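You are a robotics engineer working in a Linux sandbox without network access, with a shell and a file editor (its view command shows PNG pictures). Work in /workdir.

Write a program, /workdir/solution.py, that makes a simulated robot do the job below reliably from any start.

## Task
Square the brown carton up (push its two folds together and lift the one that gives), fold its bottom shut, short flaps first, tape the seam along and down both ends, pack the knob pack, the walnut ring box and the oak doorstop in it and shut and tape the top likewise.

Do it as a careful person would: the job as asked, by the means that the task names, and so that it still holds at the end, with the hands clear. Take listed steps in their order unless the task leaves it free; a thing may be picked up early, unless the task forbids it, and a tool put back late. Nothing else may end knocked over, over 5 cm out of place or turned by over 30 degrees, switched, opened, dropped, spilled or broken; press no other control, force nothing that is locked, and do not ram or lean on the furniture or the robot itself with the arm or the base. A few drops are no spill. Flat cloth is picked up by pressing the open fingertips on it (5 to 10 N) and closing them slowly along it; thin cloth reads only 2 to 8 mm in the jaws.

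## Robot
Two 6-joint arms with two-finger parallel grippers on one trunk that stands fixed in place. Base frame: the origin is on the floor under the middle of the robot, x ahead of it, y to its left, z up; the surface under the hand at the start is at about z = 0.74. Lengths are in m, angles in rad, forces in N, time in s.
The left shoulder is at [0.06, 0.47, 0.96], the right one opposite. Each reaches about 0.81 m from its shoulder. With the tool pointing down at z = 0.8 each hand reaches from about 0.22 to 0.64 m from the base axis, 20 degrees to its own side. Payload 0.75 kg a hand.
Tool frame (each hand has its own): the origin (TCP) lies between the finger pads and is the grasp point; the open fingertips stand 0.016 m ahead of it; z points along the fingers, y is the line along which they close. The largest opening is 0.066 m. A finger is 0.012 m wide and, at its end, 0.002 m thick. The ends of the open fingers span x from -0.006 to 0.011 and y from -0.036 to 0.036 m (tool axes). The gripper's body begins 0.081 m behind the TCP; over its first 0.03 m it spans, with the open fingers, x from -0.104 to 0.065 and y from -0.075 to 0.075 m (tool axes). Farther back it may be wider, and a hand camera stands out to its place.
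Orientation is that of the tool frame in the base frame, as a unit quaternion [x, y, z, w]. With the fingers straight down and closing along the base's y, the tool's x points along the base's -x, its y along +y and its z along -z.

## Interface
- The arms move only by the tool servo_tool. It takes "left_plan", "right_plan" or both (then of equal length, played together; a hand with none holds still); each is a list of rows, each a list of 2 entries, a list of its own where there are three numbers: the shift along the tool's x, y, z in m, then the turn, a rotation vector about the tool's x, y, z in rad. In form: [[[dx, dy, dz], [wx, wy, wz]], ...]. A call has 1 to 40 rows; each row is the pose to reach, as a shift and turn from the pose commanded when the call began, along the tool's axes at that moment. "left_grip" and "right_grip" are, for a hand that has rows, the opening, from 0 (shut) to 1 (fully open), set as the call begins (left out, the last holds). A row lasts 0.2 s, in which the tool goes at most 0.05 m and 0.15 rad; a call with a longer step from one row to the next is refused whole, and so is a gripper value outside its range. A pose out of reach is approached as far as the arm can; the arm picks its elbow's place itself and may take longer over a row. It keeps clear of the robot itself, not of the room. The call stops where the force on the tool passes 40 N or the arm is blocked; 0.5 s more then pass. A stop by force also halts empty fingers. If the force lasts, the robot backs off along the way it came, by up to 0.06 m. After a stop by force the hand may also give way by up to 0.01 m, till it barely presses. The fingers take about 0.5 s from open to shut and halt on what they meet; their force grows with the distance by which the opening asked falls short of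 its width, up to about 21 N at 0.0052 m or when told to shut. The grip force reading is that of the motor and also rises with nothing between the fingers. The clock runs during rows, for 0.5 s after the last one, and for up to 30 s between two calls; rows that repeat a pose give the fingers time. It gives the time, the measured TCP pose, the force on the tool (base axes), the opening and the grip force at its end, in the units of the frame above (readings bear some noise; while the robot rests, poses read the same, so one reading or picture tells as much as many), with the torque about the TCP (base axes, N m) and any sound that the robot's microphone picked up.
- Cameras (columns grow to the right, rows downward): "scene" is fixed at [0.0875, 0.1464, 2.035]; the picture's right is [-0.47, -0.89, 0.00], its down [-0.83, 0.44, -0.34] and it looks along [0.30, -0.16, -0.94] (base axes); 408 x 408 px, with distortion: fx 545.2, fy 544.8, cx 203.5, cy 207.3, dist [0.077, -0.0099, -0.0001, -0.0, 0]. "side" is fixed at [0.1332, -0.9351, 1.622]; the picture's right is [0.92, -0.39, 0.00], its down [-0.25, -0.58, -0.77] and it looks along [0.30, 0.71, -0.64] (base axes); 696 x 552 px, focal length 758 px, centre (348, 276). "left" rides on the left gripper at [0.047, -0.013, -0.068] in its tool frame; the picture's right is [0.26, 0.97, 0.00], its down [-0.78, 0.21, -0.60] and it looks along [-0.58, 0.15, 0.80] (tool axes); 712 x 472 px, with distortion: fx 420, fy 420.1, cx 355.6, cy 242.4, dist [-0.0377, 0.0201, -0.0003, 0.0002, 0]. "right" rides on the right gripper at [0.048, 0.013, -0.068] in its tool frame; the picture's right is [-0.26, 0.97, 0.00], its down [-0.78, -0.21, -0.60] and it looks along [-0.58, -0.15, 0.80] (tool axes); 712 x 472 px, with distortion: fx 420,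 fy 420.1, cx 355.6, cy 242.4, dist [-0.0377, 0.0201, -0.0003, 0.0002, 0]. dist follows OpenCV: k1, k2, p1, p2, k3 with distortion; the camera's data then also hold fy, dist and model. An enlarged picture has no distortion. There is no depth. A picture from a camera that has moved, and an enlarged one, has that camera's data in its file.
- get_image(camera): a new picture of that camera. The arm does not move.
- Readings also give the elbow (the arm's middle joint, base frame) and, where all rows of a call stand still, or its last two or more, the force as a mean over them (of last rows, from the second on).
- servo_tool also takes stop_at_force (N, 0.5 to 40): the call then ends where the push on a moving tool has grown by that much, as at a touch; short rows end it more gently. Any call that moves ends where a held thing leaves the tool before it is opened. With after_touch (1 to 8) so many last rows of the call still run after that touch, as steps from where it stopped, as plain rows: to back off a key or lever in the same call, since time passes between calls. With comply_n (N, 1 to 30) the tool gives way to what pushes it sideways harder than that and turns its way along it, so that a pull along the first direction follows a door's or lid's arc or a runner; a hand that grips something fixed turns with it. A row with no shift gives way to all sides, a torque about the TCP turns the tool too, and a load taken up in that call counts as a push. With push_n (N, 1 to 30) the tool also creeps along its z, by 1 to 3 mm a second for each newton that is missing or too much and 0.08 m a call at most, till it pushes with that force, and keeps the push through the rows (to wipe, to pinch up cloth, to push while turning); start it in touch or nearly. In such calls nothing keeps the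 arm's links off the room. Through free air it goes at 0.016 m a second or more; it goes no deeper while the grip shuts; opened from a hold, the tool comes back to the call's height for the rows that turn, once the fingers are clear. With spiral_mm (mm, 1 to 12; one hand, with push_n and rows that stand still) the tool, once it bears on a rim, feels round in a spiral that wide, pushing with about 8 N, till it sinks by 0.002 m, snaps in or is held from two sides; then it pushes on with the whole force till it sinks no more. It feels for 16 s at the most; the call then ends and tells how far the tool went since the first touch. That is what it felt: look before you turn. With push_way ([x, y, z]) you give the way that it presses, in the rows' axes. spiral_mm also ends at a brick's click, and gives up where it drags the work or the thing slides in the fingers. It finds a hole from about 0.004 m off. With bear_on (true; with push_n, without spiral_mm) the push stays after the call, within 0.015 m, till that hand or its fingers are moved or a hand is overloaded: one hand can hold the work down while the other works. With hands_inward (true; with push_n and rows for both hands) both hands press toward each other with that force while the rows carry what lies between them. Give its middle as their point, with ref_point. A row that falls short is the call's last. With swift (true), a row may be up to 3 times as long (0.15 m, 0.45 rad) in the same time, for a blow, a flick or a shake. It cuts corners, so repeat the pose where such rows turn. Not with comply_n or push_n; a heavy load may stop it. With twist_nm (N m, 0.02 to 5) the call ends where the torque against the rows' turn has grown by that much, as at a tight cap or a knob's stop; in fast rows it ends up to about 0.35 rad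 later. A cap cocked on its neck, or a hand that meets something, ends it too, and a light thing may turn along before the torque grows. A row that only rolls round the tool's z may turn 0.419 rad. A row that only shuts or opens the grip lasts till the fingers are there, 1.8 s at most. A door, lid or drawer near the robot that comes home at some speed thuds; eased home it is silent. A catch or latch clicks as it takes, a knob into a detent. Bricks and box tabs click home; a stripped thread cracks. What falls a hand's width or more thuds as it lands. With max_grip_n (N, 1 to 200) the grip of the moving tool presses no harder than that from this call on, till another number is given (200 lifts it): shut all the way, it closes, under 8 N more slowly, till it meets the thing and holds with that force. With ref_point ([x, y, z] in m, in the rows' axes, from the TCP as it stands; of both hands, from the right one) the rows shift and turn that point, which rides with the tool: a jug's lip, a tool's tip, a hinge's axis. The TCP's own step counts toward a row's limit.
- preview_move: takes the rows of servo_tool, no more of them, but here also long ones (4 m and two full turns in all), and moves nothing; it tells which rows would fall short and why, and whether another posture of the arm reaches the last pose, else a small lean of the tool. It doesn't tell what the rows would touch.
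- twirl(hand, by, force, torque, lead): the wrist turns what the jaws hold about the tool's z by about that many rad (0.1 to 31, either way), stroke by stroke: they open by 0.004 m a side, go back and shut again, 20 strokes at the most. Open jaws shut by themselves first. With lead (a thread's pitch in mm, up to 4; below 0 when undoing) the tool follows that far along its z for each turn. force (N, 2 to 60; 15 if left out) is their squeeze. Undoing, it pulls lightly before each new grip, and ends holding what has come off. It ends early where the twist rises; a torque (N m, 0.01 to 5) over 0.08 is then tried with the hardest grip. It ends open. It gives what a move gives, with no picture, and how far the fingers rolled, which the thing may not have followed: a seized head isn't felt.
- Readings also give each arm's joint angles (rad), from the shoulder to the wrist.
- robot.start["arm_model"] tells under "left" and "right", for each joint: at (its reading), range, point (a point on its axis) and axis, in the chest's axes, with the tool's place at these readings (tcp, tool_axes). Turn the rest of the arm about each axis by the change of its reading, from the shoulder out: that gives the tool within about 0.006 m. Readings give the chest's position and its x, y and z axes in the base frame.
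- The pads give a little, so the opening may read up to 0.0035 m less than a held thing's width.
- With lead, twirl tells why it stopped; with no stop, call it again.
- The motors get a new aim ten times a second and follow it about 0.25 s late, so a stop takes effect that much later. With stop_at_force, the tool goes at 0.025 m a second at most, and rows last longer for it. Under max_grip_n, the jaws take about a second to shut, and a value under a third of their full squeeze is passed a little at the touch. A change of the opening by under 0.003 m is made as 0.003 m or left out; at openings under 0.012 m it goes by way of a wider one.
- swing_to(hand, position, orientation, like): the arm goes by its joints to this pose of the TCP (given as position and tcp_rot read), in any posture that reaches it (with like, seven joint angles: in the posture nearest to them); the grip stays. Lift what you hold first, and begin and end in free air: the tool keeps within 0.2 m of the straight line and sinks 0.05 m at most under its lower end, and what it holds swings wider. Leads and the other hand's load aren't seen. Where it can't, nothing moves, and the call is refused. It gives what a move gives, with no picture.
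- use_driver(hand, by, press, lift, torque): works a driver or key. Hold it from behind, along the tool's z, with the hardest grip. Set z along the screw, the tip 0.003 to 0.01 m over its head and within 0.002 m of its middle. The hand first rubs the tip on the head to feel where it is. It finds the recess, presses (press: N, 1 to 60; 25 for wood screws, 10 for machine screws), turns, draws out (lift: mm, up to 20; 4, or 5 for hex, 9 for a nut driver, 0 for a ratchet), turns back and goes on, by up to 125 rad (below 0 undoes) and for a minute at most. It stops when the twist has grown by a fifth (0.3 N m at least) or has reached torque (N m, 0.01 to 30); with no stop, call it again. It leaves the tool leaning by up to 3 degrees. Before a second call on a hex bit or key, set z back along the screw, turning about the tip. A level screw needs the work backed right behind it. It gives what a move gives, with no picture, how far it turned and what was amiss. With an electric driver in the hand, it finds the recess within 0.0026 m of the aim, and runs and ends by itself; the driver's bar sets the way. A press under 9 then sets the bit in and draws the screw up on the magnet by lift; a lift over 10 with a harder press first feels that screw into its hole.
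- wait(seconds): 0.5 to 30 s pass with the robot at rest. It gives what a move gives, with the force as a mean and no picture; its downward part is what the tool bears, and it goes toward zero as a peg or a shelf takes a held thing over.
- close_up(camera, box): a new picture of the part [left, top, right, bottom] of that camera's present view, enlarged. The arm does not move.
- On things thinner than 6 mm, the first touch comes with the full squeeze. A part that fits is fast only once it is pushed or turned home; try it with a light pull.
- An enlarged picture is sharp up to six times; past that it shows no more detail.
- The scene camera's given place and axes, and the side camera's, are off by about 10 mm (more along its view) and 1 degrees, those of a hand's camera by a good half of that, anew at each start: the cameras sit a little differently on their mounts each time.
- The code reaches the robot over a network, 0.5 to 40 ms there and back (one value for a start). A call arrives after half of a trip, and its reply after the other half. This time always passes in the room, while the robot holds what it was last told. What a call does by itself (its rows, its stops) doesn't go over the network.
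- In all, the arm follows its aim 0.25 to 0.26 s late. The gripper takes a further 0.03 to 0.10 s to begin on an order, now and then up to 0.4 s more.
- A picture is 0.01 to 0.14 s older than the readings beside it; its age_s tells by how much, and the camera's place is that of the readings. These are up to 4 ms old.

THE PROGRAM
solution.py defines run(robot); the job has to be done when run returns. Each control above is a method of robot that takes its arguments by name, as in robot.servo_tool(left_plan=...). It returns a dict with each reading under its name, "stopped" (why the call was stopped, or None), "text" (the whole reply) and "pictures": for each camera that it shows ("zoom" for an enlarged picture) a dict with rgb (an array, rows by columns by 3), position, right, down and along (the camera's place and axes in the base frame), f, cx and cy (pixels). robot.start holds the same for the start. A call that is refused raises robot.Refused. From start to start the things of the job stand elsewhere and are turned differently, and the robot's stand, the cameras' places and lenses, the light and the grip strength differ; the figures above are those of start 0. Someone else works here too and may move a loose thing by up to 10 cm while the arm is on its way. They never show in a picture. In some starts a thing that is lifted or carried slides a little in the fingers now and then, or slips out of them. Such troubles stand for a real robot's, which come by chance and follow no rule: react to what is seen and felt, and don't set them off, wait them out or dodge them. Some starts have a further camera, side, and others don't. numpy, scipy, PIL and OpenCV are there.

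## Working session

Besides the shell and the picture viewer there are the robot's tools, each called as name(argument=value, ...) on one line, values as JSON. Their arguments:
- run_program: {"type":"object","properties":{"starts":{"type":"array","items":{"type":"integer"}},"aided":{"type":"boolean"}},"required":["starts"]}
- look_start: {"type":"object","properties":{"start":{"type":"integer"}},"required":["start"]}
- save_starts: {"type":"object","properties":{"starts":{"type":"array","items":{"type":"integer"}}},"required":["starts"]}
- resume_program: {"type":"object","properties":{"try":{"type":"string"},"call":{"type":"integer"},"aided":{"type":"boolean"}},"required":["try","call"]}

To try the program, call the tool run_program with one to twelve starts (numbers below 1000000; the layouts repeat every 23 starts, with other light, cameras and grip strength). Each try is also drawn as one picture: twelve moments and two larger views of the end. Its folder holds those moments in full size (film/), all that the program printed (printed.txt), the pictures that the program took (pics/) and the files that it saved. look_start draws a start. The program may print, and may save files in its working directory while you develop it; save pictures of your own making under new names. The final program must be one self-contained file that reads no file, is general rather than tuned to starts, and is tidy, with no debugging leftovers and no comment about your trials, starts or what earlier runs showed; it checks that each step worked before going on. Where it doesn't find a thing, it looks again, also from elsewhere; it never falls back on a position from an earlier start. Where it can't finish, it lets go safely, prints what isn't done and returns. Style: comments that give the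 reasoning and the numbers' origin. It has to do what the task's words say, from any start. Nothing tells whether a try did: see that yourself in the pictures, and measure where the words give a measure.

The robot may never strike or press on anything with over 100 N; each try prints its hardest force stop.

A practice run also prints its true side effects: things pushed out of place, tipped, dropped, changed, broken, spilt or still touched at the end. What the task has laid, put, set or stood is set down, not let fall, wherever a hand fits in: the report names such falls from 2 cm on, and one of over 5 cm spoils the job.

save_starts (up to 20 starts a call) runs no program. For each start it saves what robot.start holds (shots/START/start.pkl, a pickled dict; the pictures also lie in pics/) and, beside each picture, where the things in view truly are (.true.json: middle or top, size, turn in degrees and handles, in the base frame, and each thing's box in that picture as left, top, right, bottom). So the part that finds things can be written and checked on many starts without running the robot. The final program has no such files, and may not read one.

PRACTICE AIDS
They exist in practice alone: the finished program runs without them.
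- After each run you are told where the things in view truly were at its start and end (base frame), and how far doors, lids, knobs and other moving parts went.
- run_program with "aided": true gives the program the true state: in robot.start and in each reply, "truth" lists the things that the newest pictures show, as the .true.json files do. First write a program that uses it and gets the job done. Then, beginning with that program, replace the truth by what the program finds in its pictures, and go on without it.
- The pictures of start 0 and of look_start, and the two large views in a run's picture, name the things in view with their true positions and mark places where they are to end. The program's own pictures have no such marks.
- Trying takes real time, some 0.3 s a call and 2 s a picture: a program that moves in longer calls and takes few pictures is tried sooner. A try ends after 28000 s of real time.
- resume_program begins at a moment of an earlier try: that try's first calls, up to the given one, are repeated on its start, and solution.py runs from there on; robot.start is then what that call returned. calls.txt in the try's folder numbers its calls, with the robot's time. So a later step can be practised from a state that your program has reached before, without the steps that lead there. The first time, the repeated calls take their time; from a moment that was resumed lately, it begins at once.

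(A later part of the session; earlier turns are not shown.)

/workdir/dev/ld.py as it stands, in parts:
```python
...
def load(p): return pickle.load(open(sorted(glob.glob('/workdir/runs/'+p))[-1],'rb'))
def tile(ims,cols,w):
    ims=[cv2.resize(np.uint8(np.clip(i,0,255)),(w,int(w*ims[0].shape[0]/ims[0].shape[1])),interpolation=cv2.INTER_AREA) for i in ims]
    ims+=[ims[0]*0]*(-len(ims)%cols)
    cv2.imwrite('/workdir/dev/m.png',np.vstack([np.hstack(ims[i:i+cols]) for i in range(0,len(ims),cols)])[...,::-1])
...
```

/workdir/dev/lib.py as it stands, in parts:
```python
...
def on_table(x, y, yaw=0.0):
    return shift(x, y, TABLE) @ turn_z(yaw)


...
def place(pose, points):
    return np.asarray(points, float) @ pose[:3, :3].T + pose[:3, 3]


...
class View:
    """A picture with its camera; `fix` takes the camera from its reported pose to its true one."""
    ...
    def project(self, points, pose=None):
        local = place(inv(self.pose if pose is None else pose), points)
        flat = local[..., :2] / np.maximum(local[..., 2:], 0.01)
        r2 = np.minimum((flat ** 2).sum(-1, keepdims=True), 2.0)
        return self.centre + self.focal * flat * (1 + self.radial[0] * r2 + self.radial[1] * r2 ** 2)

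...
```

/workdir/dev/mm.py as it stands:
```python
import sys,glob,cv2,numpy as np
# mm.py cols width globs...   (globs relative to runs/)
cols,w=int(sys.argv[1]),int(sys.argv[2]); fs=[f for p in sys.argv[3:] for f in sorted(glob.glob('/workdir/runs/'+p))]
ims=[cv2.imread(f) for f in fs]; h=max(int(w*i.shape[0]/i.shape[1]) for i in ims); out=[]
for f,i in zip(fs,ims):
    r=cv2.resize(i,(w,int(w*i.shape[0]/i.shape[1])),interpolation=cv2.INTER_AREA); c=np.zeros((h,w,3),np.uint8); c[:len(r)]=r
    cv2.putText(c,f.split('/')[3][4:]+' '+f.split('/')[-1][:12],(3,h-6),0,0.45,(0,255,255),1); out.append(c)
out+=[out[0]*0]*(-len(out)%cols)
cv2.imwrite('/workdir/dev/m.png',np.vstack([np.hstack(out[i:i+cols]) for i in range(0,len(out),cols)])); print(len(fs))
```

run_program(starts=[45,52,54,56,57,58,59,60], aided=true)

```text
start 45: the program ran to its end; ended at 884 s after 468 calls; force stops 0; side effects: none; picture: runs/102_start45/film.png
truly, at the start (base frame, m): brown carton middle [0.39, -0.124, 0.742], turned -98.0 degrees; knob pack middle [0.551, 0.024, 0.756], turned 0.0 degrees; brown carton inside top [0.349, -0.118, 0.808], turned -98.0 degrees; walnut ring box middle [0.576, 0.191, 0.759], turned -159.0 degrees; oak doorstop middle [0.368, 0.101, 0.757], turned -85.0 degrees; brown carton front bottom flap middle [0.31, -0.113, 0.742], turned to 0.0 degrees (shut 90.0, open 0.0); brown carton back bottom flap middle [0.292, -0.241, 0.75], turned to 0.0 degrees (shut 90.0, open 0.0); brown carton left bottom flap middle [0.318, -0.083, 0.748], turned to 0.0 degrees (shut 90.0, open 0.0); brown carton back wall middle [0.373, -0.253, 0.75], turned to 178.0 degrees (shut 90.0, open 0.0); brown carton left wall middle [0.395, -0.094,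 0.748], turned to 2.0 degrees (shut 90.0, open 0.0); brown carton right bottom flap middle [0.292, -0.272, 0.744], turned to -0.0 degrees (shut 90.0, open 0.0); brown carton right wall middle [0.368, -0.283, 0.744], turned to 2.0 degrees (shut 90.0, open 0.0); brown carton left top flap middle [0.471, -0.105, 0.748], turned to 0.0 degrees (shut 90.0, open 0.0); brown carton front top flap middle [0.471, -0.135, 0.742], turned to 0.0 degrees (shut 90.0, open 0.0); brown carton back top flap middle [0.453, -0.264, 0.75], turned to 0.0 degrees (shut 90.0, open 0.0); brown carton right top flap middle [0.445, -0.293, 0.744], turned to -0.0 degrees (shut 90.0, open 0.0)
truly, at the end (base frame, m): brown carton middle [0.275, -0.035, 0.854], turned -23.0 degrees; knob pack middle [0.557, -0.291, 0.756], turned -51.0 degrees; brown carton inside top [0.301, 0.027, 0.896], turned -23.0 degrees; walnut ring box middle [0.576, 0.191, 0.759], turned -159.0 degrees; oak doorstop middle [0.496, 0.177, 0.757], turned -90.0 degrees
truly, parts that move: brown carton front bottom flap turns from 90 (shut) to 0 (open) degrees: 0 at the start, 0 to 90.4 on the way, 90.3 at the end; brown carton back bottom flap turns from 90 (shut) to 0 (open) degrees: 0 at the start, 0 to 90.4 on the way, 90.4 at the end; brown carton left bottom flap turns from 90 (shut) to 0 (open) degrees: 0 at the start, -12.4 to 147.2 on the way, 90 at the end; brown carton back wall turns from 90 (shut) to 0 (open) degrees: 178 at the start, 45 to 178 on the way, 91.7 at the end; brown carton left wall turns from 90 (shut) to 0 (open) degrees: 2 at the start, 2 to 135 on the way, 88.3 at the end; brown carton right bottom flap turns from 90 (shut) to 0 (open) degrees: -0 at the start, -10.8 to 147.6 on the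 way, 90 at the end; brown carton right wall turns from 90 (shut) to 0 (open) degrees: 2 at the start, 2 to 135 on the way, 88.3 at the end; brown carton left top flap turns from 90 (shut) to 0 (open) degrees: 0 at the start, 0 to 0 on the way, 0 at the end

start 52: the program ran to its end; ended at 904 s after 487 calls; force stops 0; side effects: none; picture: runs/102_start52/film.png
truly, at the start (base frame, m): brown carton middle [0.321, -0.143, 0.742], turned -101.0 degrees; knob pack middle [0.517, -0.065, 0.756], turned -52.0 degrees; brown carton inside top [0.28, -0.135, 0.808], turned -101.0 degrees; walnut ring box middle [0.358, 0.026, 0.759], turned 142.0 degrees; oak doorstop middle [0.488, 0.101, 0.757], turned -169.0 degrees; brown carton back top flap middle [0.376, -0.286, 0.75], turned to 0.0 degrees (shut 90.0, open 0.0); brown carton left wall middle [0.327, -0.114, 0.748], turned to 2.0 degrees (shut 90.0, open 0.0); brown carton left bottom flap middle [0.251, -0.099, 0.748], turned to 0.0 degrees (shut 90.0, open 0.0); brown carton back wall middle [0.297, -0.271, 0.75], turned to 178.0 degrees (shut 90.0, open 0.0); brown carton front top flap middle [0.401, -0.159, 0.742], turned to 0.0 degrees (shut 90.0, open 0.0); brown carton left top flap middle [0.403, -0.128, 0.748], turned to 0.0 degrees (shut 90.0, open 0.0); brown carton front bottom flap middle [0.241, -0.128, 0.742], turned to 0.0 degrees (shut 90.0, open 0.0); brown carton back bottom flap middle [0.217, -0.255, 0.75], turned to 0.0 degrees (shut 90.0, open 0.0); carton leaflet middle [0.706, -0.254, 0.873], turned -90.0 degrees; red tape gun middle [0.415, -0.544, 0.769], turned 15.0 degrees; drawer leaflet middle [0.711, 0.2, 0.873], turned 90.0 degrees
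truly, at the end (base frame, m): brown carton middle [0.323, -0.106, 0.854], turned -34.0 degrees; knob pack middle [0.54, -0.373, 0.756], turned 0.0 degrees; brown carton inside top [0.36, -0.051, 0.896], turned -34.0 degrees; walnut ring box middle [0.566, -0.452, 0.759], turned -120.0 degrees; oak doorstop middle [0.535, -0.273, 0.757], turned 93.0 degrees
truly, parts that move: brown carton back top flap turns from 90 (shut) to 0 (open) degrees: 0 at the start, -2.8 to 3.8 on the way, 1.7 at the end; brown carton left wall turns from 90 (shut) to 0 (open) degrees: 2 at the start, 2 to 135 on the way, 87.1 at the end; brown carton left bottom flap turns from 90 (shut) to 0 (open) degrees: 0 at the start, -12.3 to 147.3 on the way, 90.2 at the end; brown carton back wall turns from 90 (shut) to 0 (open) degrees: 178 at the start, 45 to 178 on the way, 92.9 at the end; brown carton front top flap turns from 90 (shut) to 0 (open) degrees: 0 at the start, -1.3 to 3.7 on the way, 0.3 at the end; brown carton left top flap turns from 90 (shut) to 0 (open) degrees: 0 at the start, 0 to 0 on the way, 0 at the end; brown carton front bottom flap turns from 90 (shut) to 0 (open) degrees: 0 at the start, 0 to 90.4 on the way, 90.3 at the end; brown carton back bottom flap turns from 90 (shut) to 0 (open) degrees: 0 at the start, 0 to 90.4 on the way, 90.4 at the end

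start 54: the program ran to its end; ended at 876 s after 451 calls; force stops 0; side effects: none; picture: runs/102_start54/film.png
truly, at the start (base frame, m): brown carton middle [0.353, -0.218, 0.742], turned -78.0 degrees; knob pack middle [0.548, -0.03, 0.756], turned -77.0 degrees; brown carton inside top [0.312, -0.227, 0.808], turned -78.0 degrees; walnut ring box middle [0.552, 0.094, 0.759], turned -135.0 degrees; oak doorstop middle [0.367, 0.046, 0.757], turned 115.0 degrees; brown carton back wall middle [0.381, -0.345, 0.75], turned to 178.0 degrees (shut 90.0, open 0.0); brown carton back bottom flap middle [0.302, -0.363, 0.75], turned to 0.0 degrees (shut 90.0, open 0.0); brown carton right wall middle [0.388, -0.375, 0.744], turned to 2.0 degrees (shut 90.0, open 0.0); brown carton back top flap middle [0.461, -0.328, 0.75], turned to 0.0 degrees (shut 90.0, open 0.0); brown carton right bottom flap middle [0.312, -0.391, 0.744], turned to -0.0 degrees (shut 90.0, open 0.0); red tape gun middle [0.426, -0.504, 0.769], turned 10.0 degrees; brown carton left wall middle [0.347, -0.189, 0.748], turned to 2.0 degrees (shut 90.0, open 0.0); brown carton front bottom flap middle [0.274, -0.236, 0.742], turned to 0.0 degrees (shut 90.0, open 0.0); brown carton front top flap middle [0.433, -0.201, 0.742], turned to 0.0 degrees (shut 90.0, open 0.0); brown carton left bottom flap middle [0.271, -0.205, 0.748], turned to 0.0 degrees (shut 90.0, open 0.0); brown carton left top flap middle [0.423, -0.172, 0.748], turned to 0.0 degrees (shut 90.0, open 0.0)
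truly, at the end (base frame, m): brown carton middle [0.328, -0.083, 0.854], turned -33.0 degrees; knob pack middle [0.305, -0.402, 0.756], turned 90.0 degrees; brown carton inside top [0.365, -0.027, 0.896], turned -33.0 degrees; walnut ring box middle [0.553, 0.094, 0.759], turned -132.0 degrees; oak doorstop middle [0.569, -0.34, 0.757], turned -74.0 degrees
truly, parts that move: brown carton back wall turns from 90 (shut) to 0 (open) degrees: 178 at the start, 45 to 178 on the way, 92.7 at the end; brown carton back bottom flap turns from 90 (shut) to 0 (open) degrees: 0 at the start, 0 to 90.4 on the way, 90.4 at the end; brown carton right wall turns from 90 (shut) to 0 (open) degrees: 2 at the start, 2 to 135 on the way, 87.3 at the end; brown carton back top flap turns from 90 (shut) to 0 (open) degrees: 0 at the start, -0.5 to 6.5 on the way, 1.9 at the end; brown carton right bottom flap turns from 90 (shut) to 0 (open) degrees: -0 at the start, -11.6 to 147.9 on the way, 91.3 at the end; brown carton left wall turns from 90 (shut) to 0 (open) degrees: 2 at the start, 2 to 135 on the way, 87.3 at the end; brown carton front bottom flap turns from 90 (shut) to 0 (open) degrees: 0 at the start, 0 to 90.5 on the way, 90.3 at the end; brown carton front top flap turns from 90 (shut) to 0 (open) degrees: 0 at the start, -2.7 to 1.9 on the way, 0.3 at the end

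start 56: the program ran to its end; ended at 976 s after 521 calls; force stops 0; side effects: parcel gun is still touched; picture: runs/102_start56/film.png
truly, at the start (base frame, m): brown carton middle [0.455, -0.186, 0.742], turned -74.0 degrees; knob pack middle [0.524, 0.018, 0.756], turned 136.0 degrees; brown carton inside top [0.415, -0.198, 0.808], turned -74.0 degrees; walnut ring box middle [0.325, -0.009, 0.759], turned 9.0 degrees; oak doorstop middle [0.459, 0.124, 0.757], turned 167.0 degrees; brown carton back bottom flap middle [0.412, -0.333, 0.75], turned to 0.0 degrees (shut 90.0, open 0.0); brown carton back wall middle [0.491, -0.311, 0.75], turned to 178.0 degrees (shut 90.0, open 0.0); brown carton right bottom flap middle [0.424, -0.361, 0.744], turned to -0.0 degrees (shut 90.0, open 0.0); brown carton front bottom flap middle [0.377, -0.208, 0.742], turned to 0.0 degrees (shut 90.0, open 0.0); brown carton back top flap middle [0.569, -0.289, 0.75], turned to 0.0 degrees (shut 90.0, open 0.0); red tape gun middle [0.457, -0.491, 0.769], turned 5.0 degrees; brown carton right top flap middle [0.573, -0.319, 0.744], turned to -0.0 degrees (shut 90.0, open 0.0); brown carton left bottom flap middle [0.373, -0.178, 0.748], turned to 0.0 degrees (shut 90.0, open 0.0); brown carton left wall middle [0.447, -0.157, 0.748], turned to 2.0 degrees (shut 90.0, open 0.0); brown carton front top flap middle [0.533, -0.164, 0.742], turned to 0.0 degrees (shut 90.0, open 0.0); brown carton left top flap middle [0.522, -0.136, 0.748], turned to 0.0 degrees (shut 90.0, open 0.0)
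truly, at the end (base frame, m): brown carton middle [0.322, -0.099, 0.854], turned -35.0 degrees; knob pack middle [0.591, -0.382, 0.756], turned -59.0 degrees; brown carton inside top [0.36, -0.044, 0.896], turned -35.0 degrees; walnut ring box middle [0.602, 0.147, 0.759], turned 120.0 degrees; oak doorstop middle [0.513, 0.136, 0.757], turned -59.0 degrees; red tape gun middle [0.239, -0.307, 0.762], turned 107.0 degrees
truly, parts that move: brown carton back bottom flap turns from 90 (shut) to 0 (open) degrees: 0 at the start, 0 to 90.4 on the way, 90.4 at the end; brown carton back wall turns from 90 (shut) to 0 (open) degrees: 178 at the start, 45 to 178 on the way, 92.2 at the end; brown carton right bottom flap turns from 90 (shut) to 0 (open) degrees: -0 at the start, -10.8 to 147.7 on the way, 90.6 at the end; brown carton front bottom flap turns from 90 (shut) to 0 (open) degrees: 0 at the start, 0 to 90.4 on the way, 90.2 at the end; brown carton back top flap turns from 90 (shut) to 0 (open) degrees: 0 at the start, -3 to 2.6 on the way, 0.4 at the end; brown carton right top flap turns from 90 (shut) to 0 (open) degrees: -0 at the start, -0 to -0 on the way, -0 at the end; brown carton left bottom flap turns from 90 (shut) to 0 (open) degrees: 0 at the start, -10.6 to 147.5 on the way, 90.3 at the end; brown carton left wall turns from 90 (shut) to 0 (open) degrees: 2 at the start, 2 to 135.1 on the way, 87.8 at the end

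start 57: the program ran to its end; ended at 822 s after 436 calls; force stops 0; side effects: none; picture: runs/102_start57/film.png
truly, at the start (base frame, m): brown carton middle [0.413, -0.073, 0.742], turned -68.0 degrees; knob pack middle [0.596, 0.124, 0.756], turned -99.0 degrees; brown carton inside top [0.374, -0.089, 0.808], turned -68.0 degrees; walnut ring box middle [0.349, 0.153, 0.759], turned 140.0 degrees; oak doorstop middle [0.467, 0.135, 0.757], turned -4.0 degrees; brown carton left bottom flap middle [0.33, -0.074, 0.748], turned to 0.0 degrees (shut 90.0, open 0.0); brown carton front bottom flap middle [0.337, -0.104, 0.742], turned to 0.0 degrees (shut 90.0, open 0.0); brown carton left wall middle [0.402, -0.045, 0.748], turned to 2.0 degrees (shut 90.0, open 0.0); brown carton back bottom flap middle [0.386, -0.224, 0.75], turned to 0.0 degrees (shut 90.0, open 0.0); brown carton back wall middle [0.461, -0.194, 0.75], turned to 178.0 degrees (shut 90.0, open 0.0); brown carton left top flap middle [0.473, -0.017, 0.748], turned to 0.0 degrees (shut 90.0, open 0.0); brown carton front top flap middle [0.488, -0.043, 0.742], turned to 0.0 degrees (shut 90.0, open 0.0); brown carton back top flap middle [0.537, -0.164, 0.75], turned to 0.0 degrees (shut 90.0, open 0.0); red tape gun middle [0.466, -0.434, 0.769], turned 25.0 degrees; carton leaflet middle [0.754, -0.147, 0.873], turned -88.0 degrees; drawer leaflet middle [0.761, 0.3, 0.873], turned 90.0 degrees
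truly, at the end (base frame, m): brown carton middle [0.322, -0.09, 0.854], turned -32.0 degrees; knob pack middle [0.596, 0.124, 0.756], turned -99.0 degrees; brown carton inside top [0.357, -0.033, 0.896], turned -32.0 degrees; walnut ring box middle [0.601, -0.326, 0.759], turned 59.0 degrees; oak doorstop middle [0.514, 0.221, 0.757], turned 1.0 degrees
truly, parts that move: brown carton left bottom flap turns from 90 (shut) to 0 (open) degrees: 0 at the start, -12 to 148.1 on the way, 90.2 at the end; brown carton front bottom flap turns from 90 (shut) to 0 (open) degrees: 0 at the start, 0 to 90.4 on the way, 90.3 at the end; brown carton left wall turns from 90 (shut) to 0 (open) degrees: 2 at the start, 2 to 135 on the way, 87.3 at the end; brown carton back bottom flap turns from 90 (shut) to 0 (open) degrees: 0 at the start, 0 to 90.4 on the way, 90.4 at the end; brown carton back wall turns from 90 (shut) to 0 (open) degrees: 178 at the start, 45 to 178 on the way, 92.7 at the end; brown carton left top flap turns from 90 (shut) to 0 (open) degrees: 0 at the start, 0 to 0 on the way, 0 at the end; brown carton front top flap turns from 90 (shut) to 0 (open) degrees: 0 at the start, -1.8 to 2.9 on the way, 0.8 at the end; brown carton back top flap turns from 90 (shut) to 0 (open) degrees: 0 at the start, -1.1 to 4.4 on the way, 0.7 at the end

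start 58: the program ran to its end; ended at 899 s after 469 calls; force stops 0; side effects: none; picture: runs/102_start58/film.png
truly, at the start (base frame, m): brown carton middle [0.415, -0.146, 0.742], turned -78.0 degrees; knob pack middle [0.491, 0.047, 0.756], turned 176.0 degrees; brown carton inside top [0.373, -0.155, 0.808], turned -78.0 degrees; walnut ring box middle [0.545, 0.129, 0.759], turned -49.0 degrees; oak doorstop middle [0.336, 0.127, 0.757], turned 179.0 degrees; brown carton back bottom flap middle [0.362, -0.29, 0.75], turned to 0.0 degrees (shut 90.0, open 0.0); brown carton front bottom flap middle [0.335, -0.163, 0.742], turned to 0.0 degrees (shut 90.0, open 0.0); brown carton left bottom flap middle [0.333, -0.133, 0.748], turned to 0.0 degrees (shut 90.0, open 0.0); brown carton back wall middle [0.442, -0.273, 0.75], turned to 178.0 degrees (shut 90.0, open 0.0); brown carton left wall middle [0.408, -0.117, 0.748], turned to 2.0 degrees (shut 90.0, open 0.0); brown carton back top flap middle [0.521, -0.256, 0.75], turned to 0.0 degrees (shut 90.0, open 0.0); brown carton front top flap middle [0.494, -0.129, 0.742], turned to 0.0 degrees (shut 90.0, open 0.0); brown carton left top flap middle [0.484, -0.1, 0.748], turned to 0.0 degrees (shut 90.0, open 0.0); red tape gun middle [0.421, -0.497, 0.769], turned 10.0 degrees; carton leaflet middle [0.711, -0.205, 0.873], turned -88.0 degrees
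truly, at the end (base frame, m): brown carton middle [0.341, -0.099, 0.854], turned -45.0 degrees; knob pack middle [0.46, 0.146, 0.756], turned 92.0 degrees; brown carton inside top [0.389, -0.052, 0.896], turned -45.0 degrees; walnut ring box middle [0.545, 0.129, 0.759], turned -49.0 degrees; oak doorstop middle [0.552, -0.377, 0.757], turned 123.0 degrees
truly, parts that move: brown carton back bottom flap turns from 90 (shut) to 0 (open) degrees: 0 at the start, -0.1 to 90.4 on the way, 90.4 at the end; brown carton front bottom flap turns from 90 (shut) to 0 (open) degrees: 0 at the start, 0 to 90.5 on the way, 90.5 at the end; brown carton left bottom flap turns from 90 (shut) to 0 (open) degrees: 0 at the start, -11.1 to 147.1 on the way, 90.1 at the end; brown carton back wall turns from 90 (shut) to 0 (open) degrees: 178 at the start, 45 to 178 on the way, 93 at the end; brown carton left wall turns from 90 (shut) to 0 (open) degrees: 2 at the start, 2 to 135 on the way, 87 at the end; brown carton back top flap turns from 90 (shut) to 0 (open) degrees: 0 at the start, -1.5 to 5.7 on the way, 1.4 at the end; brown carton front top flap turns from 90 (shut) to 0 (open) degrees: 0 at the start, -2.2 to 3.6 on the way, 1 at the end; brown carton left top flap turns from 90 (shut) to 0 (open) degrees: 0 at the start, 0 to 0 on the way, 0 at the end

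start 59: the program ran to its end; ended at 981 s after 535 calls; force stops 0; side effects: none; picture: runs/102_start59/film.png
truly, at the start (base frame, m): brown carton middle [0.39, -0.09, 0.742], turned -90.0 degrees; knob pack middle [0.55, 0.005, 0.756], turned 97.0 degrees; brown carton inside top [0.348, -0.09, 0.808], turned -90.0 degrees; walnut ring box middle [0.393, 0.183, 0.759], turned 20.0 degrees; oak doorstop middle [0.466, 0.117, 0.757], turned 88.0 degrees; brown carton back wall middle [0.39, -0.22, 0.75], turned to 178.0 degrees (shut 90.0, open 0.0); brown carton back bottom flap middle [0.309, -0.22, 0.75], turned to 0.0 degrees (shut 90.0, open 0.0); brown carton right wall middle [0.39, -0.25, 0.744], turned to 2.0 degrees (shut 90.0, open 0.0); brown carton right bottom flap middle [0.312, -0.25, 0.744], turned to -0.0 degrees (shut 90.0, open 0.0); brown carton back top flap middle [0.471, -0.22, 0.75], turned to 0.0 degrees (shut 90.0, open 0.0); brown carton right top flap middle [0.467, -0.25, 0.744], turned to -0.0 degrees (shut 90.0, open 0.0); brown carton front bottom flap middle [0.309, -0.09, 0.742], turned to 0.0 degrees (shut 90.0, open 0.0); brown carton left wall middle [0.39, -0.06, 0.748], turned to 2.0 degrees (shut 90.0, open 0.0); brown carton left bottom flap middle [0.313, -0.06, 0.748], turned to 0.0 degrees (shut 90.0, open 0.0); brown carton front top flap middle [0.471, -0.09, 0.742], turned to 0.0 degrees (shut 90.0, open 0.0); brown carton left top flap middle [0.467, -0.06, 0.748], turned to 0.0 degrees (shut 90.0, open 0.0)
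truly, at the end (base frame, m): brown carton middle [0.463, -0.204, 0.854], turned -13.0 degrees; knob pack middle [0.558, -0.27, 0.756], turned -123.0 degrees; brown carton inside top [0.477, -0.139, 0.896], turned -13.0 degrees; walnut ring box middle [0.571, -0.36, 0.759], turned 30.0 degrees; oak doorstop middle [0.529, 0.166, 0.757], turned 87.0 degrees
truly, parts that move: brown carton back wall turns from 90 (shut) to 0 (open) degrees: 178 at the start, 45 to 178 on the way, 92.9 at the end; brown carton back bottom flap turns from 90 (shut) to 0 (open) degrees: 0 at the start, 0 to 90.5 on the way, 90.5 at the end; brown carton right wall turns from 90 (shut) to 0 (open) degrees: 2 at the start, 2 to 135 on the way, 87.1 at the end; brown carton right bottom flap turns from 90 (shut) to 0 (open) degrees: -0 at the start, -13.1 to 147.9 on the way, 95 at the end; brown carton back top flap turns from 90 (shut) to 0 (open) degrees: 0 at the start, -1 to 3.4 on the way, 0.4 at the end; brown carton right top flap turns from 90 (shut) to 0 (open) degrees: -0 at the start, -0 to -0 on the way, -0 at the end; brown carton front bottom flap turns from 90 (shut) to 0 (open) degrees: 0 at the start, 0 to 90.6 on the way, 90.6 at the end; brown carton left wall turns from 90 (shut) to 0 (open) degrees: 2 at the start, 2 to 135 on the way, 87.1 at the end

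start 60: the program ran to its end; ended at 865 s after 453 calls; force stops 0; side effects: parcel is still touched; parcel gun is still touched; picture: runs/102_start60/film.png
truly, at the start (base frame, m): brown carton middle [0.424, -0.128, 0.742], turned -81.0 degrees; knob pack middle [0.612, 0.048, 0.756], turned -90.0 degrees; brown carton inside top [0.382, -0.135, 0.808], turned -81.0 degrees; walnut ring box middle [0.373, 0.04, 0.759], turned -61.0 degrees; oak doorstop middle [0.467, 0.191, 0.757], turned 178.0 degrees; brown carton back wall middle [0.444, -0.257, 0.75], turned to 178.0 degrees (shut 90.0, open 0.0); brown carton back bottom flap middle [0.363, -0.269, 0.75], turned to 0.0 degrees (shut 90.0, open 0.0); brown carton right wall middle [0.448, -0.287, 0.744], turned to 2.0 degrees (shut 90.0, open 0.0); brown carton right bottom flap middle [0.372, -0.298, 0.744], turned to -0.0 degrees (shut 90.0, open 0.0); brown carton back top flap middle [0.524, -0.244, 0.75], turned to 0.0 degrees (shut 90.0, open 0.0); brown carton front bottom flap middle [0.343, -0.141, 0.742], turned to 0.0 degrees (shut 90.0, open 0.0); brown carton left wall middle [0.419, -0.099, 0.748], turned to 2.0 degrees (shut 90.0, open 0.0); brown carton right top flap middle [0.525, -0.274, 0.744], turned to -0.0 degrees (shut 90.0, open 0.0); brown carton left bottom flap middle [0.343, -0.11, 0.748], turned to 0.0 degrees (shut 90.0, open 0.0); brown carton front top flap middle [0.504, -0.116, 0.742], turned to 0.0 degrees (shut 90.0, open 0.0); brown carton left top flap middle [0.496, -0.087, 0.748], turned to 0.0 degrees (shut 90.0, open 0.0)
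truly, at the end (base frame, m): brown carton middle [0.239, -0.097, 0.84], turned -50.0 degrees; knob pack middle [0.612, 0.048, 0.756], turned -90.0 degrees; brown carton inside top [0.275, -0.052, 0.894], turned -50.0 degrees; walnut ring box middle [0.612, -0.218, 0.759], turned 146.0 degrees; oak doorstop middle [0.567, 0.218, 0.757], turned 0.0 degrees
truly, parts that move: brown carton back wall turns from 90 (shut) to 0 (open) degrees: 178 at the start, 45 to 178 on the way, 93 at the end; brown carton back bottom flap turns from 90 (shut) to 0 (open) degrees: 0 at the start, -0.4 to 90.4 on the way, 90.3 at the end; brown carton right wall turns from 90 (shut) to 0 (open) degrees: 2 at the start, 2 to 135 on the way, 87 at the end; brown carton right bottom flap turns from 90 (shut) to 0 (open) degrees: -0 at the start, -10.1 to 147.5 on the way, 91.6 at the end; brown carton back top flap turns from 90 (shut) to 0 (open) degrees: 0 at the start, -0.9 to 4.2 on the way, 1.3 at the end; brown carton front bottom flap turns from 90 (shut) to 0 (open) degrees: 0 at the start, 0 to 90.6 on the way, 90.6 at the end; brown carton left wall turns from 90 (shut) to 0 (open) degrees: 2 at the start, 2 to 135 on the way, 87 at the end; brown carton right top flap turns from 90 (shut) to 0 (open) degrees: -0 at the start, -0 to -0 on the way, -0 at the end
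```

```bash
cd /workdir; for d in runs/102_*; do echo $d; grep -E "GUN|FAIL|ODD|STOP" $d/log.txt | cut -c1-130; done; python3 dev/mm.py 4 420 '102_start*/shot_*_0.jpg'
```

```text
runs/102_start45
461 before end GUN [ 518 -145 1090] yaw -135.0 tilt 85 handle [ 509 -130 1183]
467 after end GUN NOT SEEN
runs/102_start52
480 before B GUN [ 436 -325  951] yaw 121.0 tilt 68 handle [ 477 -367 1026]
486 after B GUN NOT SEEN
runs/102_start54
444 before B GUN [ 407 -328  953] yaw 169.0 tilt 63 handle [ 471 -326 1024]
450 after B GUN NOT SEEN
runs/102_start56
512 before A GUN [ 440 -327  981] yaw 68.0 tilt 70 handle [ 443 -364 1068]
518 after A GUN [ 239 -307  762] yaw 107.0 tilt 110 handle [ 235 -340  673]
ODD
runs/102_start57
429 before B GUN [ 435 -316  951] yaw 125.0 tilt 65 handle [ 480 -358 1024]
435 after B GUN NOT SEEN
runs/102_start58
462 before top GUN [ 352  -47 1117] yaw -124.0 tilt 84 handle [ 343  -30 1210]
468 after top GUN NOT SEEN
runs/102_start59
528 before top GUN [ 353  -25 1116] yaw -123.0 tilt 84 handle [ 344   -7 1209]
534 after top GUN NOT SEEN
runs/102_start60
446 before top GUN [ 356  -44 1119] yaw -127.0 tilt 84 handle [ 347  -27 1212]
452 after top GUN NOT SEEN
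1
```

View /workdir/dev/m.png

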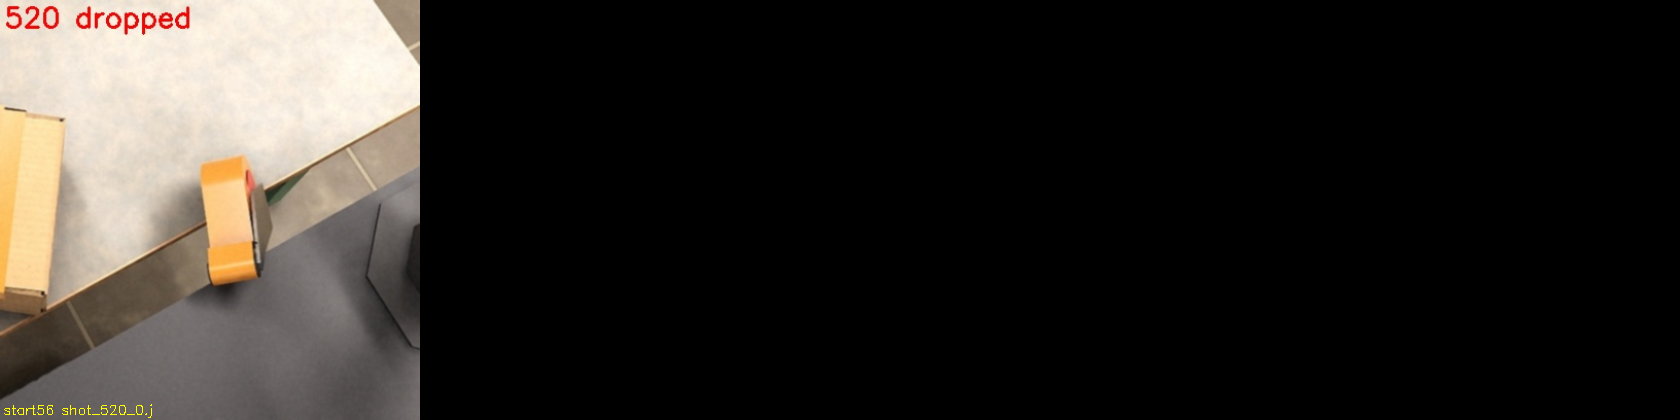

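```bash
cd /workdir; ls runs/102_start52 runs/102_start52/film; for s in 45 52 54 57 58 59 60; do tail -8 runs/102_start$s/trace.txt | cut -c1-170 | head -7; echo; done; python3 - <<'E'
import cv2,glob,numpy as np
ims=[]
for s in (45,52,54,57,58,59,60):
    p=sorted(glob.glob(f'/workdir/runs/102_start{s}/pics/*scene*.png'),key=lambda p:int(p.split('/')[-1].split('_')[0]))[-1]
    im=cv2.resize(cv2.imread(p),(408,408)); cv2.putText(im,str(s),(4,24),0,.8,(0,0,255),2); ims.append(im)
ims.append(ims[0]*0)
cv2.imwrite('/workdir/dev/m.png',np.vstack([np.hstack(ims[:4]),np.hstack(ims[4:])]))
E
```

```text
runs/102_start52:
at_102.pkl
at_240.pkl
at_264.pkl
at_379.pkl
at_464.pkl
at_51.pkl
calls.txt
film
film.png
log.txt
pics
printed.txt
see_053_0.jpg
see_055_0.jpg
see_057_0.jpg
see_059_0.jpg
see_061_0.jpg
see_079_0.jpg
see_080_0.jpg
see_081_0.jpg
see_082_0.jpg
see_099_0.jpg
see_100_0.jpg
see_101_0.jpg
see_102_0.jpg
see_103_0.jpg
see_105_0.jpg
see_107_0.jpg
see_108_0.jpg
see_109_0.jpg
see_110_0.jpg
see_112_0.jpg
see_133_0.jpg
see_134_0.jpg
see_135_0.jpg
see_136_0.jpg
see_139_0.jpg
see_159_0.jpg
see_160_0.jpg
see_161_0.jpg
see_165_0.jpg
see_177_0.jpg
see_179_0.jpg
see_180_0.jpg
see_181_0.jpg
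see_182_0.jpg
see_186_0.jpg
see_211_0.jpg
see_212_0.jpg
see_213_0.jpg
see_217_0.jpg
see_220_0.jpg
see_238_0.jpg
see_240_0.jpg
see_241_0.jpg
see_245_0.jpg
see_252_0.jpg
see_255_0.jpg
see_264_0.jpg
see_265_0.jpg
see_267_0.jpg
see_294_0.jpg
see_295_0.jpg
see_296_0.jpg
see_297_0.jpg
see_298_0.jpg
see_300_0.jpg
see_314_0.jpg
see_316_0.jpg
see_349_0.jpg
see_355_0.jpg
see_357_0.jpg
see_390_0.jpg
see_399_0.jpg
see_432_0.jpg
see_457_0.jpg
see_458_0.jpg
see_465_0.jpg
see_466_0.jpg
see_468_0.jpg
solution.py
tape_0464_0.jpg
tape_0464_1.jpg
tape_0464_2.jpg
trace.txt

runs/102_start52/film:
00_0s.png
01_36s.png
02_69s.png
03_117s.png
04_171s.png
05_218s.png
06_314s.png
07_390s.png
08_564s.png
09_777s.png
10_863s.png
11_904s.png
460 servo swing<swing_gun r [512 -125 1133] c[2 1 24] F[-5 -3 -7] w22 [gun [517 -145 1090] -136 t85]
461 get_i gun_truth<drop
462 servo drop<wrapped r [514 -123 1137] c[0 0 20] F[-3 -2 -2] w40 [carton [275 -35 854] -23 t90] [pack [557 -291 756] -51 t0] [gun [610 -272 789] 98 t90]
463 wait let_go<_dlg
464 servo swing<park r [351 -598 1093] c[1 0 7] F[3 0 2] w40
465 swing swing_to<let_go
466 swing swing_to<let_go

479 servo swing<turning r [463 -355 980] c[-1 0 19] F[4 1 -4] w22 [gun [436 -325 951] 121 t68]
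480 get_i gun_truth<drop
481 servo drop<wrapped r [462 -355 983] c[-1 0 16] F[3 2 -2] w40 [gun [346 -330 767] 49 t176]
482 wait let_go<_dlg
483 servo swing<park r [69 -554 1059] c[-1 1 0] F[2 -1 1] w40
484 swing swing_to<let_go
485 swing swing_to<let_go

443 servo swing<turning r [452 -327 982] c[0 -1 18] F[6 4 -4] w22 [gun [407 -328 953] 169 t63]
444 get_i gun_truth<drop
445 servo drop<wrapped r [452 -327 985] c[1 0 15] F[3 2 -1] w40 [doorstop [569 -340 757] -74 t0] [gun [519 -388 769] 125 t0]
446 wait let_go<_dlg
447 servo swing<park r [114 -663 1054] c[-2 -1 1] F[1 -1 2] w40
448 swing swing_to<let_go
449 swing swing_to<let_go

428 servo swing<turning r [464 -352 980] c[-2 0 20] F[9 4 -4] w22 [gun [435 -316 951] 125 t65]
429 get_i gun_truth<drop
430 servo drop<wrapped r [465 -351 979] c[-3 0 20] F[1 0 0] w40 [gun [530 -414 769] 111 t0]
431 wait let_go<_dlg
432 servo swing<park r [67 -570 1062] c[-2 1 0] F[2 -2 0] w40
433 swing swing_to<let_go
434 swing swing_to<let_go

461 servo top<drop r [347 -28 1164] c[-2 -3 33] F[1 1 -7] w22 [gun [352 -47 1117] -124 t84]
462 get_i gun_truth<drop
463 servo drop<wrapped r [349 -30 1173] c[-4 -1 24] F[1 0 -2] w40 [carton [341 -99 854] -45 t90] [gun [334 126 796] -170 t90]
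464 wait let_go<_dlg
465 servo swing<park r [298 -674 1076] c[-1 -1 5] F[3 -1 2] w40
466 swing swing_to<let_go
467 swing swing_to<let_go

527 servo top<drop r [348 -4 1164] c[-1 -5 33] F[-1 -2 -8] w22 [gun [353 -25 1116] -123 t84]
528 get_i gun_truth<drop
529 servo drop<wrapped r [351 -5 1170] c[-4 -4 27] F[0 1 -2] w40 [carton [463 -204 854] -13 t90] [gun [381 2 768] -117 t177]
530 wait let_go<_dlg
531 servo swing<park r [290 -679 1073] c[0 0 6] F[2 -1 3] w40
532 swing swing_to<let_go
533 swing swing_to<let_go

445 servo top<drop r [354 -16 1161] c[-1 -5 35] F[1 1 -6] w22 [gun [356 -44 1119] -127 t84]
446 get_i gun_truth<drop
447 servo drop<wrapped r [357 -19 1172] c[-3 -2 24] F[0 1 -2] w40 [carton [239 -97 840] -50 t78] [gun [166 94 862] -165 t0]
448 wait let_go<_dlg
449 servo swing<park r [305 -674 1080] c[-1 -1 5] F[3 -2 2] w40
450 swing swing_to<let_go
451 swing swing_to<let_go
```

View /workdir/dev/m.png

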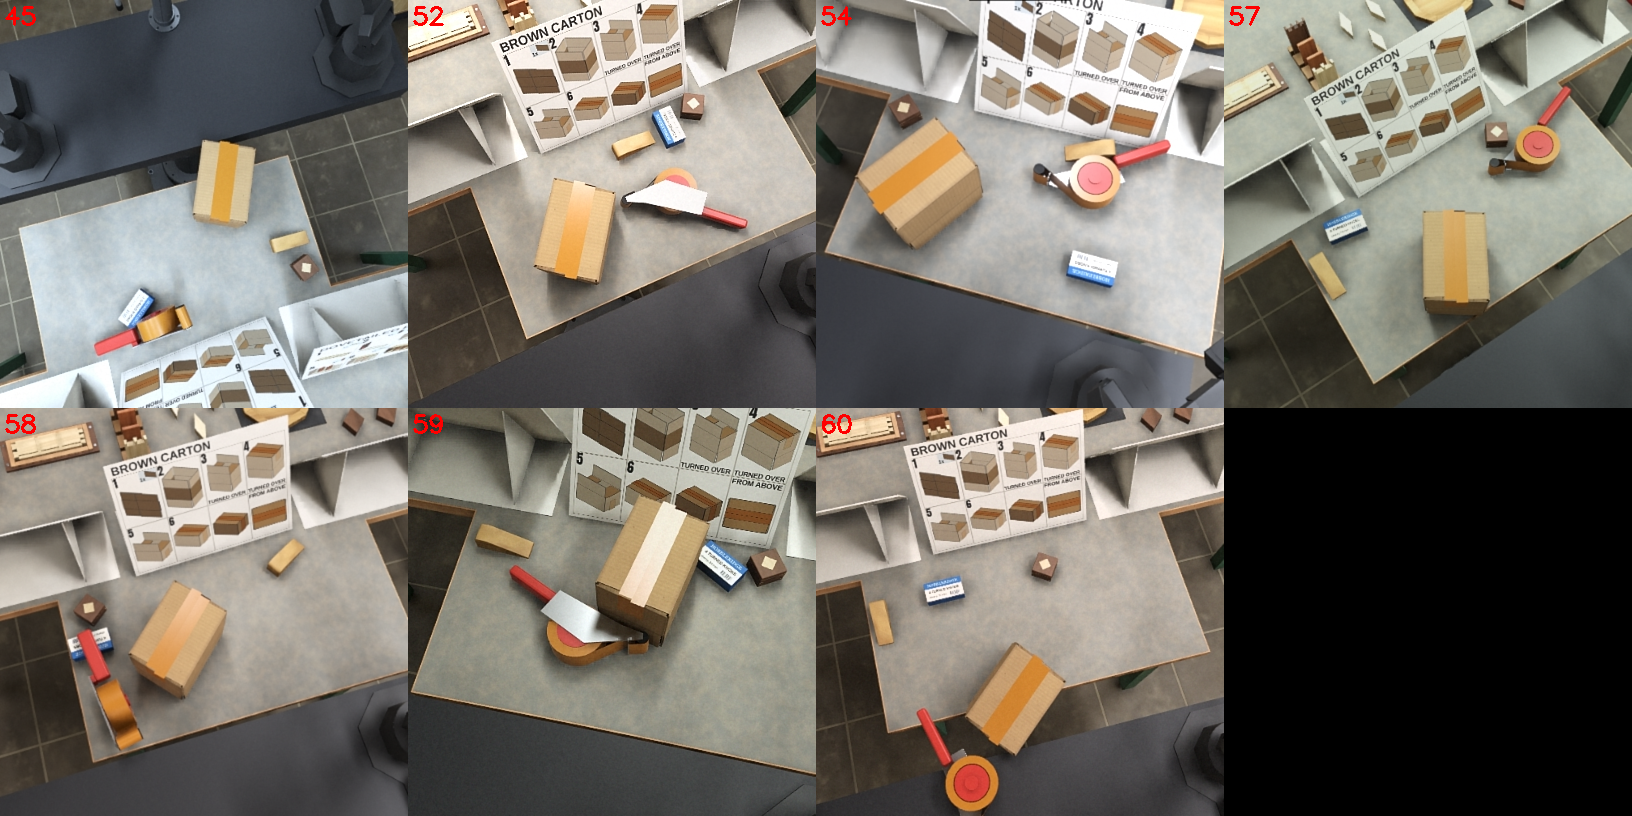

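```bash
cd /workdir/dev; cat > g1.py <<'E'
from ld import *
import re
def scene(run):
    g=load(run+'/at_*.pkl'); g=pickle.load(open(max(glob.glob(f'/workdir/runs/{run}/at_*.pkl'),key=lambda p:int(p.split('_')[-1][:-4])),'rb'))
    p=max(glob.glob(f'/workdir/runs/{run}/pics/*scene*.png'),key=lambda p:int(p.split('/')[-1].split('_')[0]))
    d=json.load(open(p[:-4]+'.json')); d['rgb']=cv2.imread(p)[...,::-1]
    return g,View(d,g.scene_fix,g.tints['scene'])
if __name__=='__main__':
    ims=[]
    for run,(x,y,yaw) in {'102_start52':(.346,-.330,49),'102_start59':(.381,.002,-117)}.items():
        g,v=scene(run)
        for z in (.028,.054):
            xs,ys=np.meshgrid(np.arange(-200,200,.5),np.arange(100,-100,-.5))
            P=place(on_table(x,y,yaw),np.dstack([xs,ys,0*xs+z*1e3])/1e3)
            im=cv2.remap(v.rgb,v.project(P).astype(np.float32),None,cv2.INTER_CUBIC).clip(0,255).astype(np.uint8)
            for k in range(0,800,40): im[:,k]=im[:,k]*.7
            for k in range(0,400,40): im[k]=im[k]*.7
            im[200,:]=(0,0,255); im[:,400]=(0,0,255); ims.append(im)
    tile(ims,2,800)
E
python3 g1.py; grep -h "gun" ../runs/102_start52/trace.txt | tail -2
```

```text
481 servo drop<wrapped r [462 -355 983] c[-1 0 16] F[3 2 -2] w40 [gun [346 -330 767] 49 t176]
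486 get_i gun_truth<run
```

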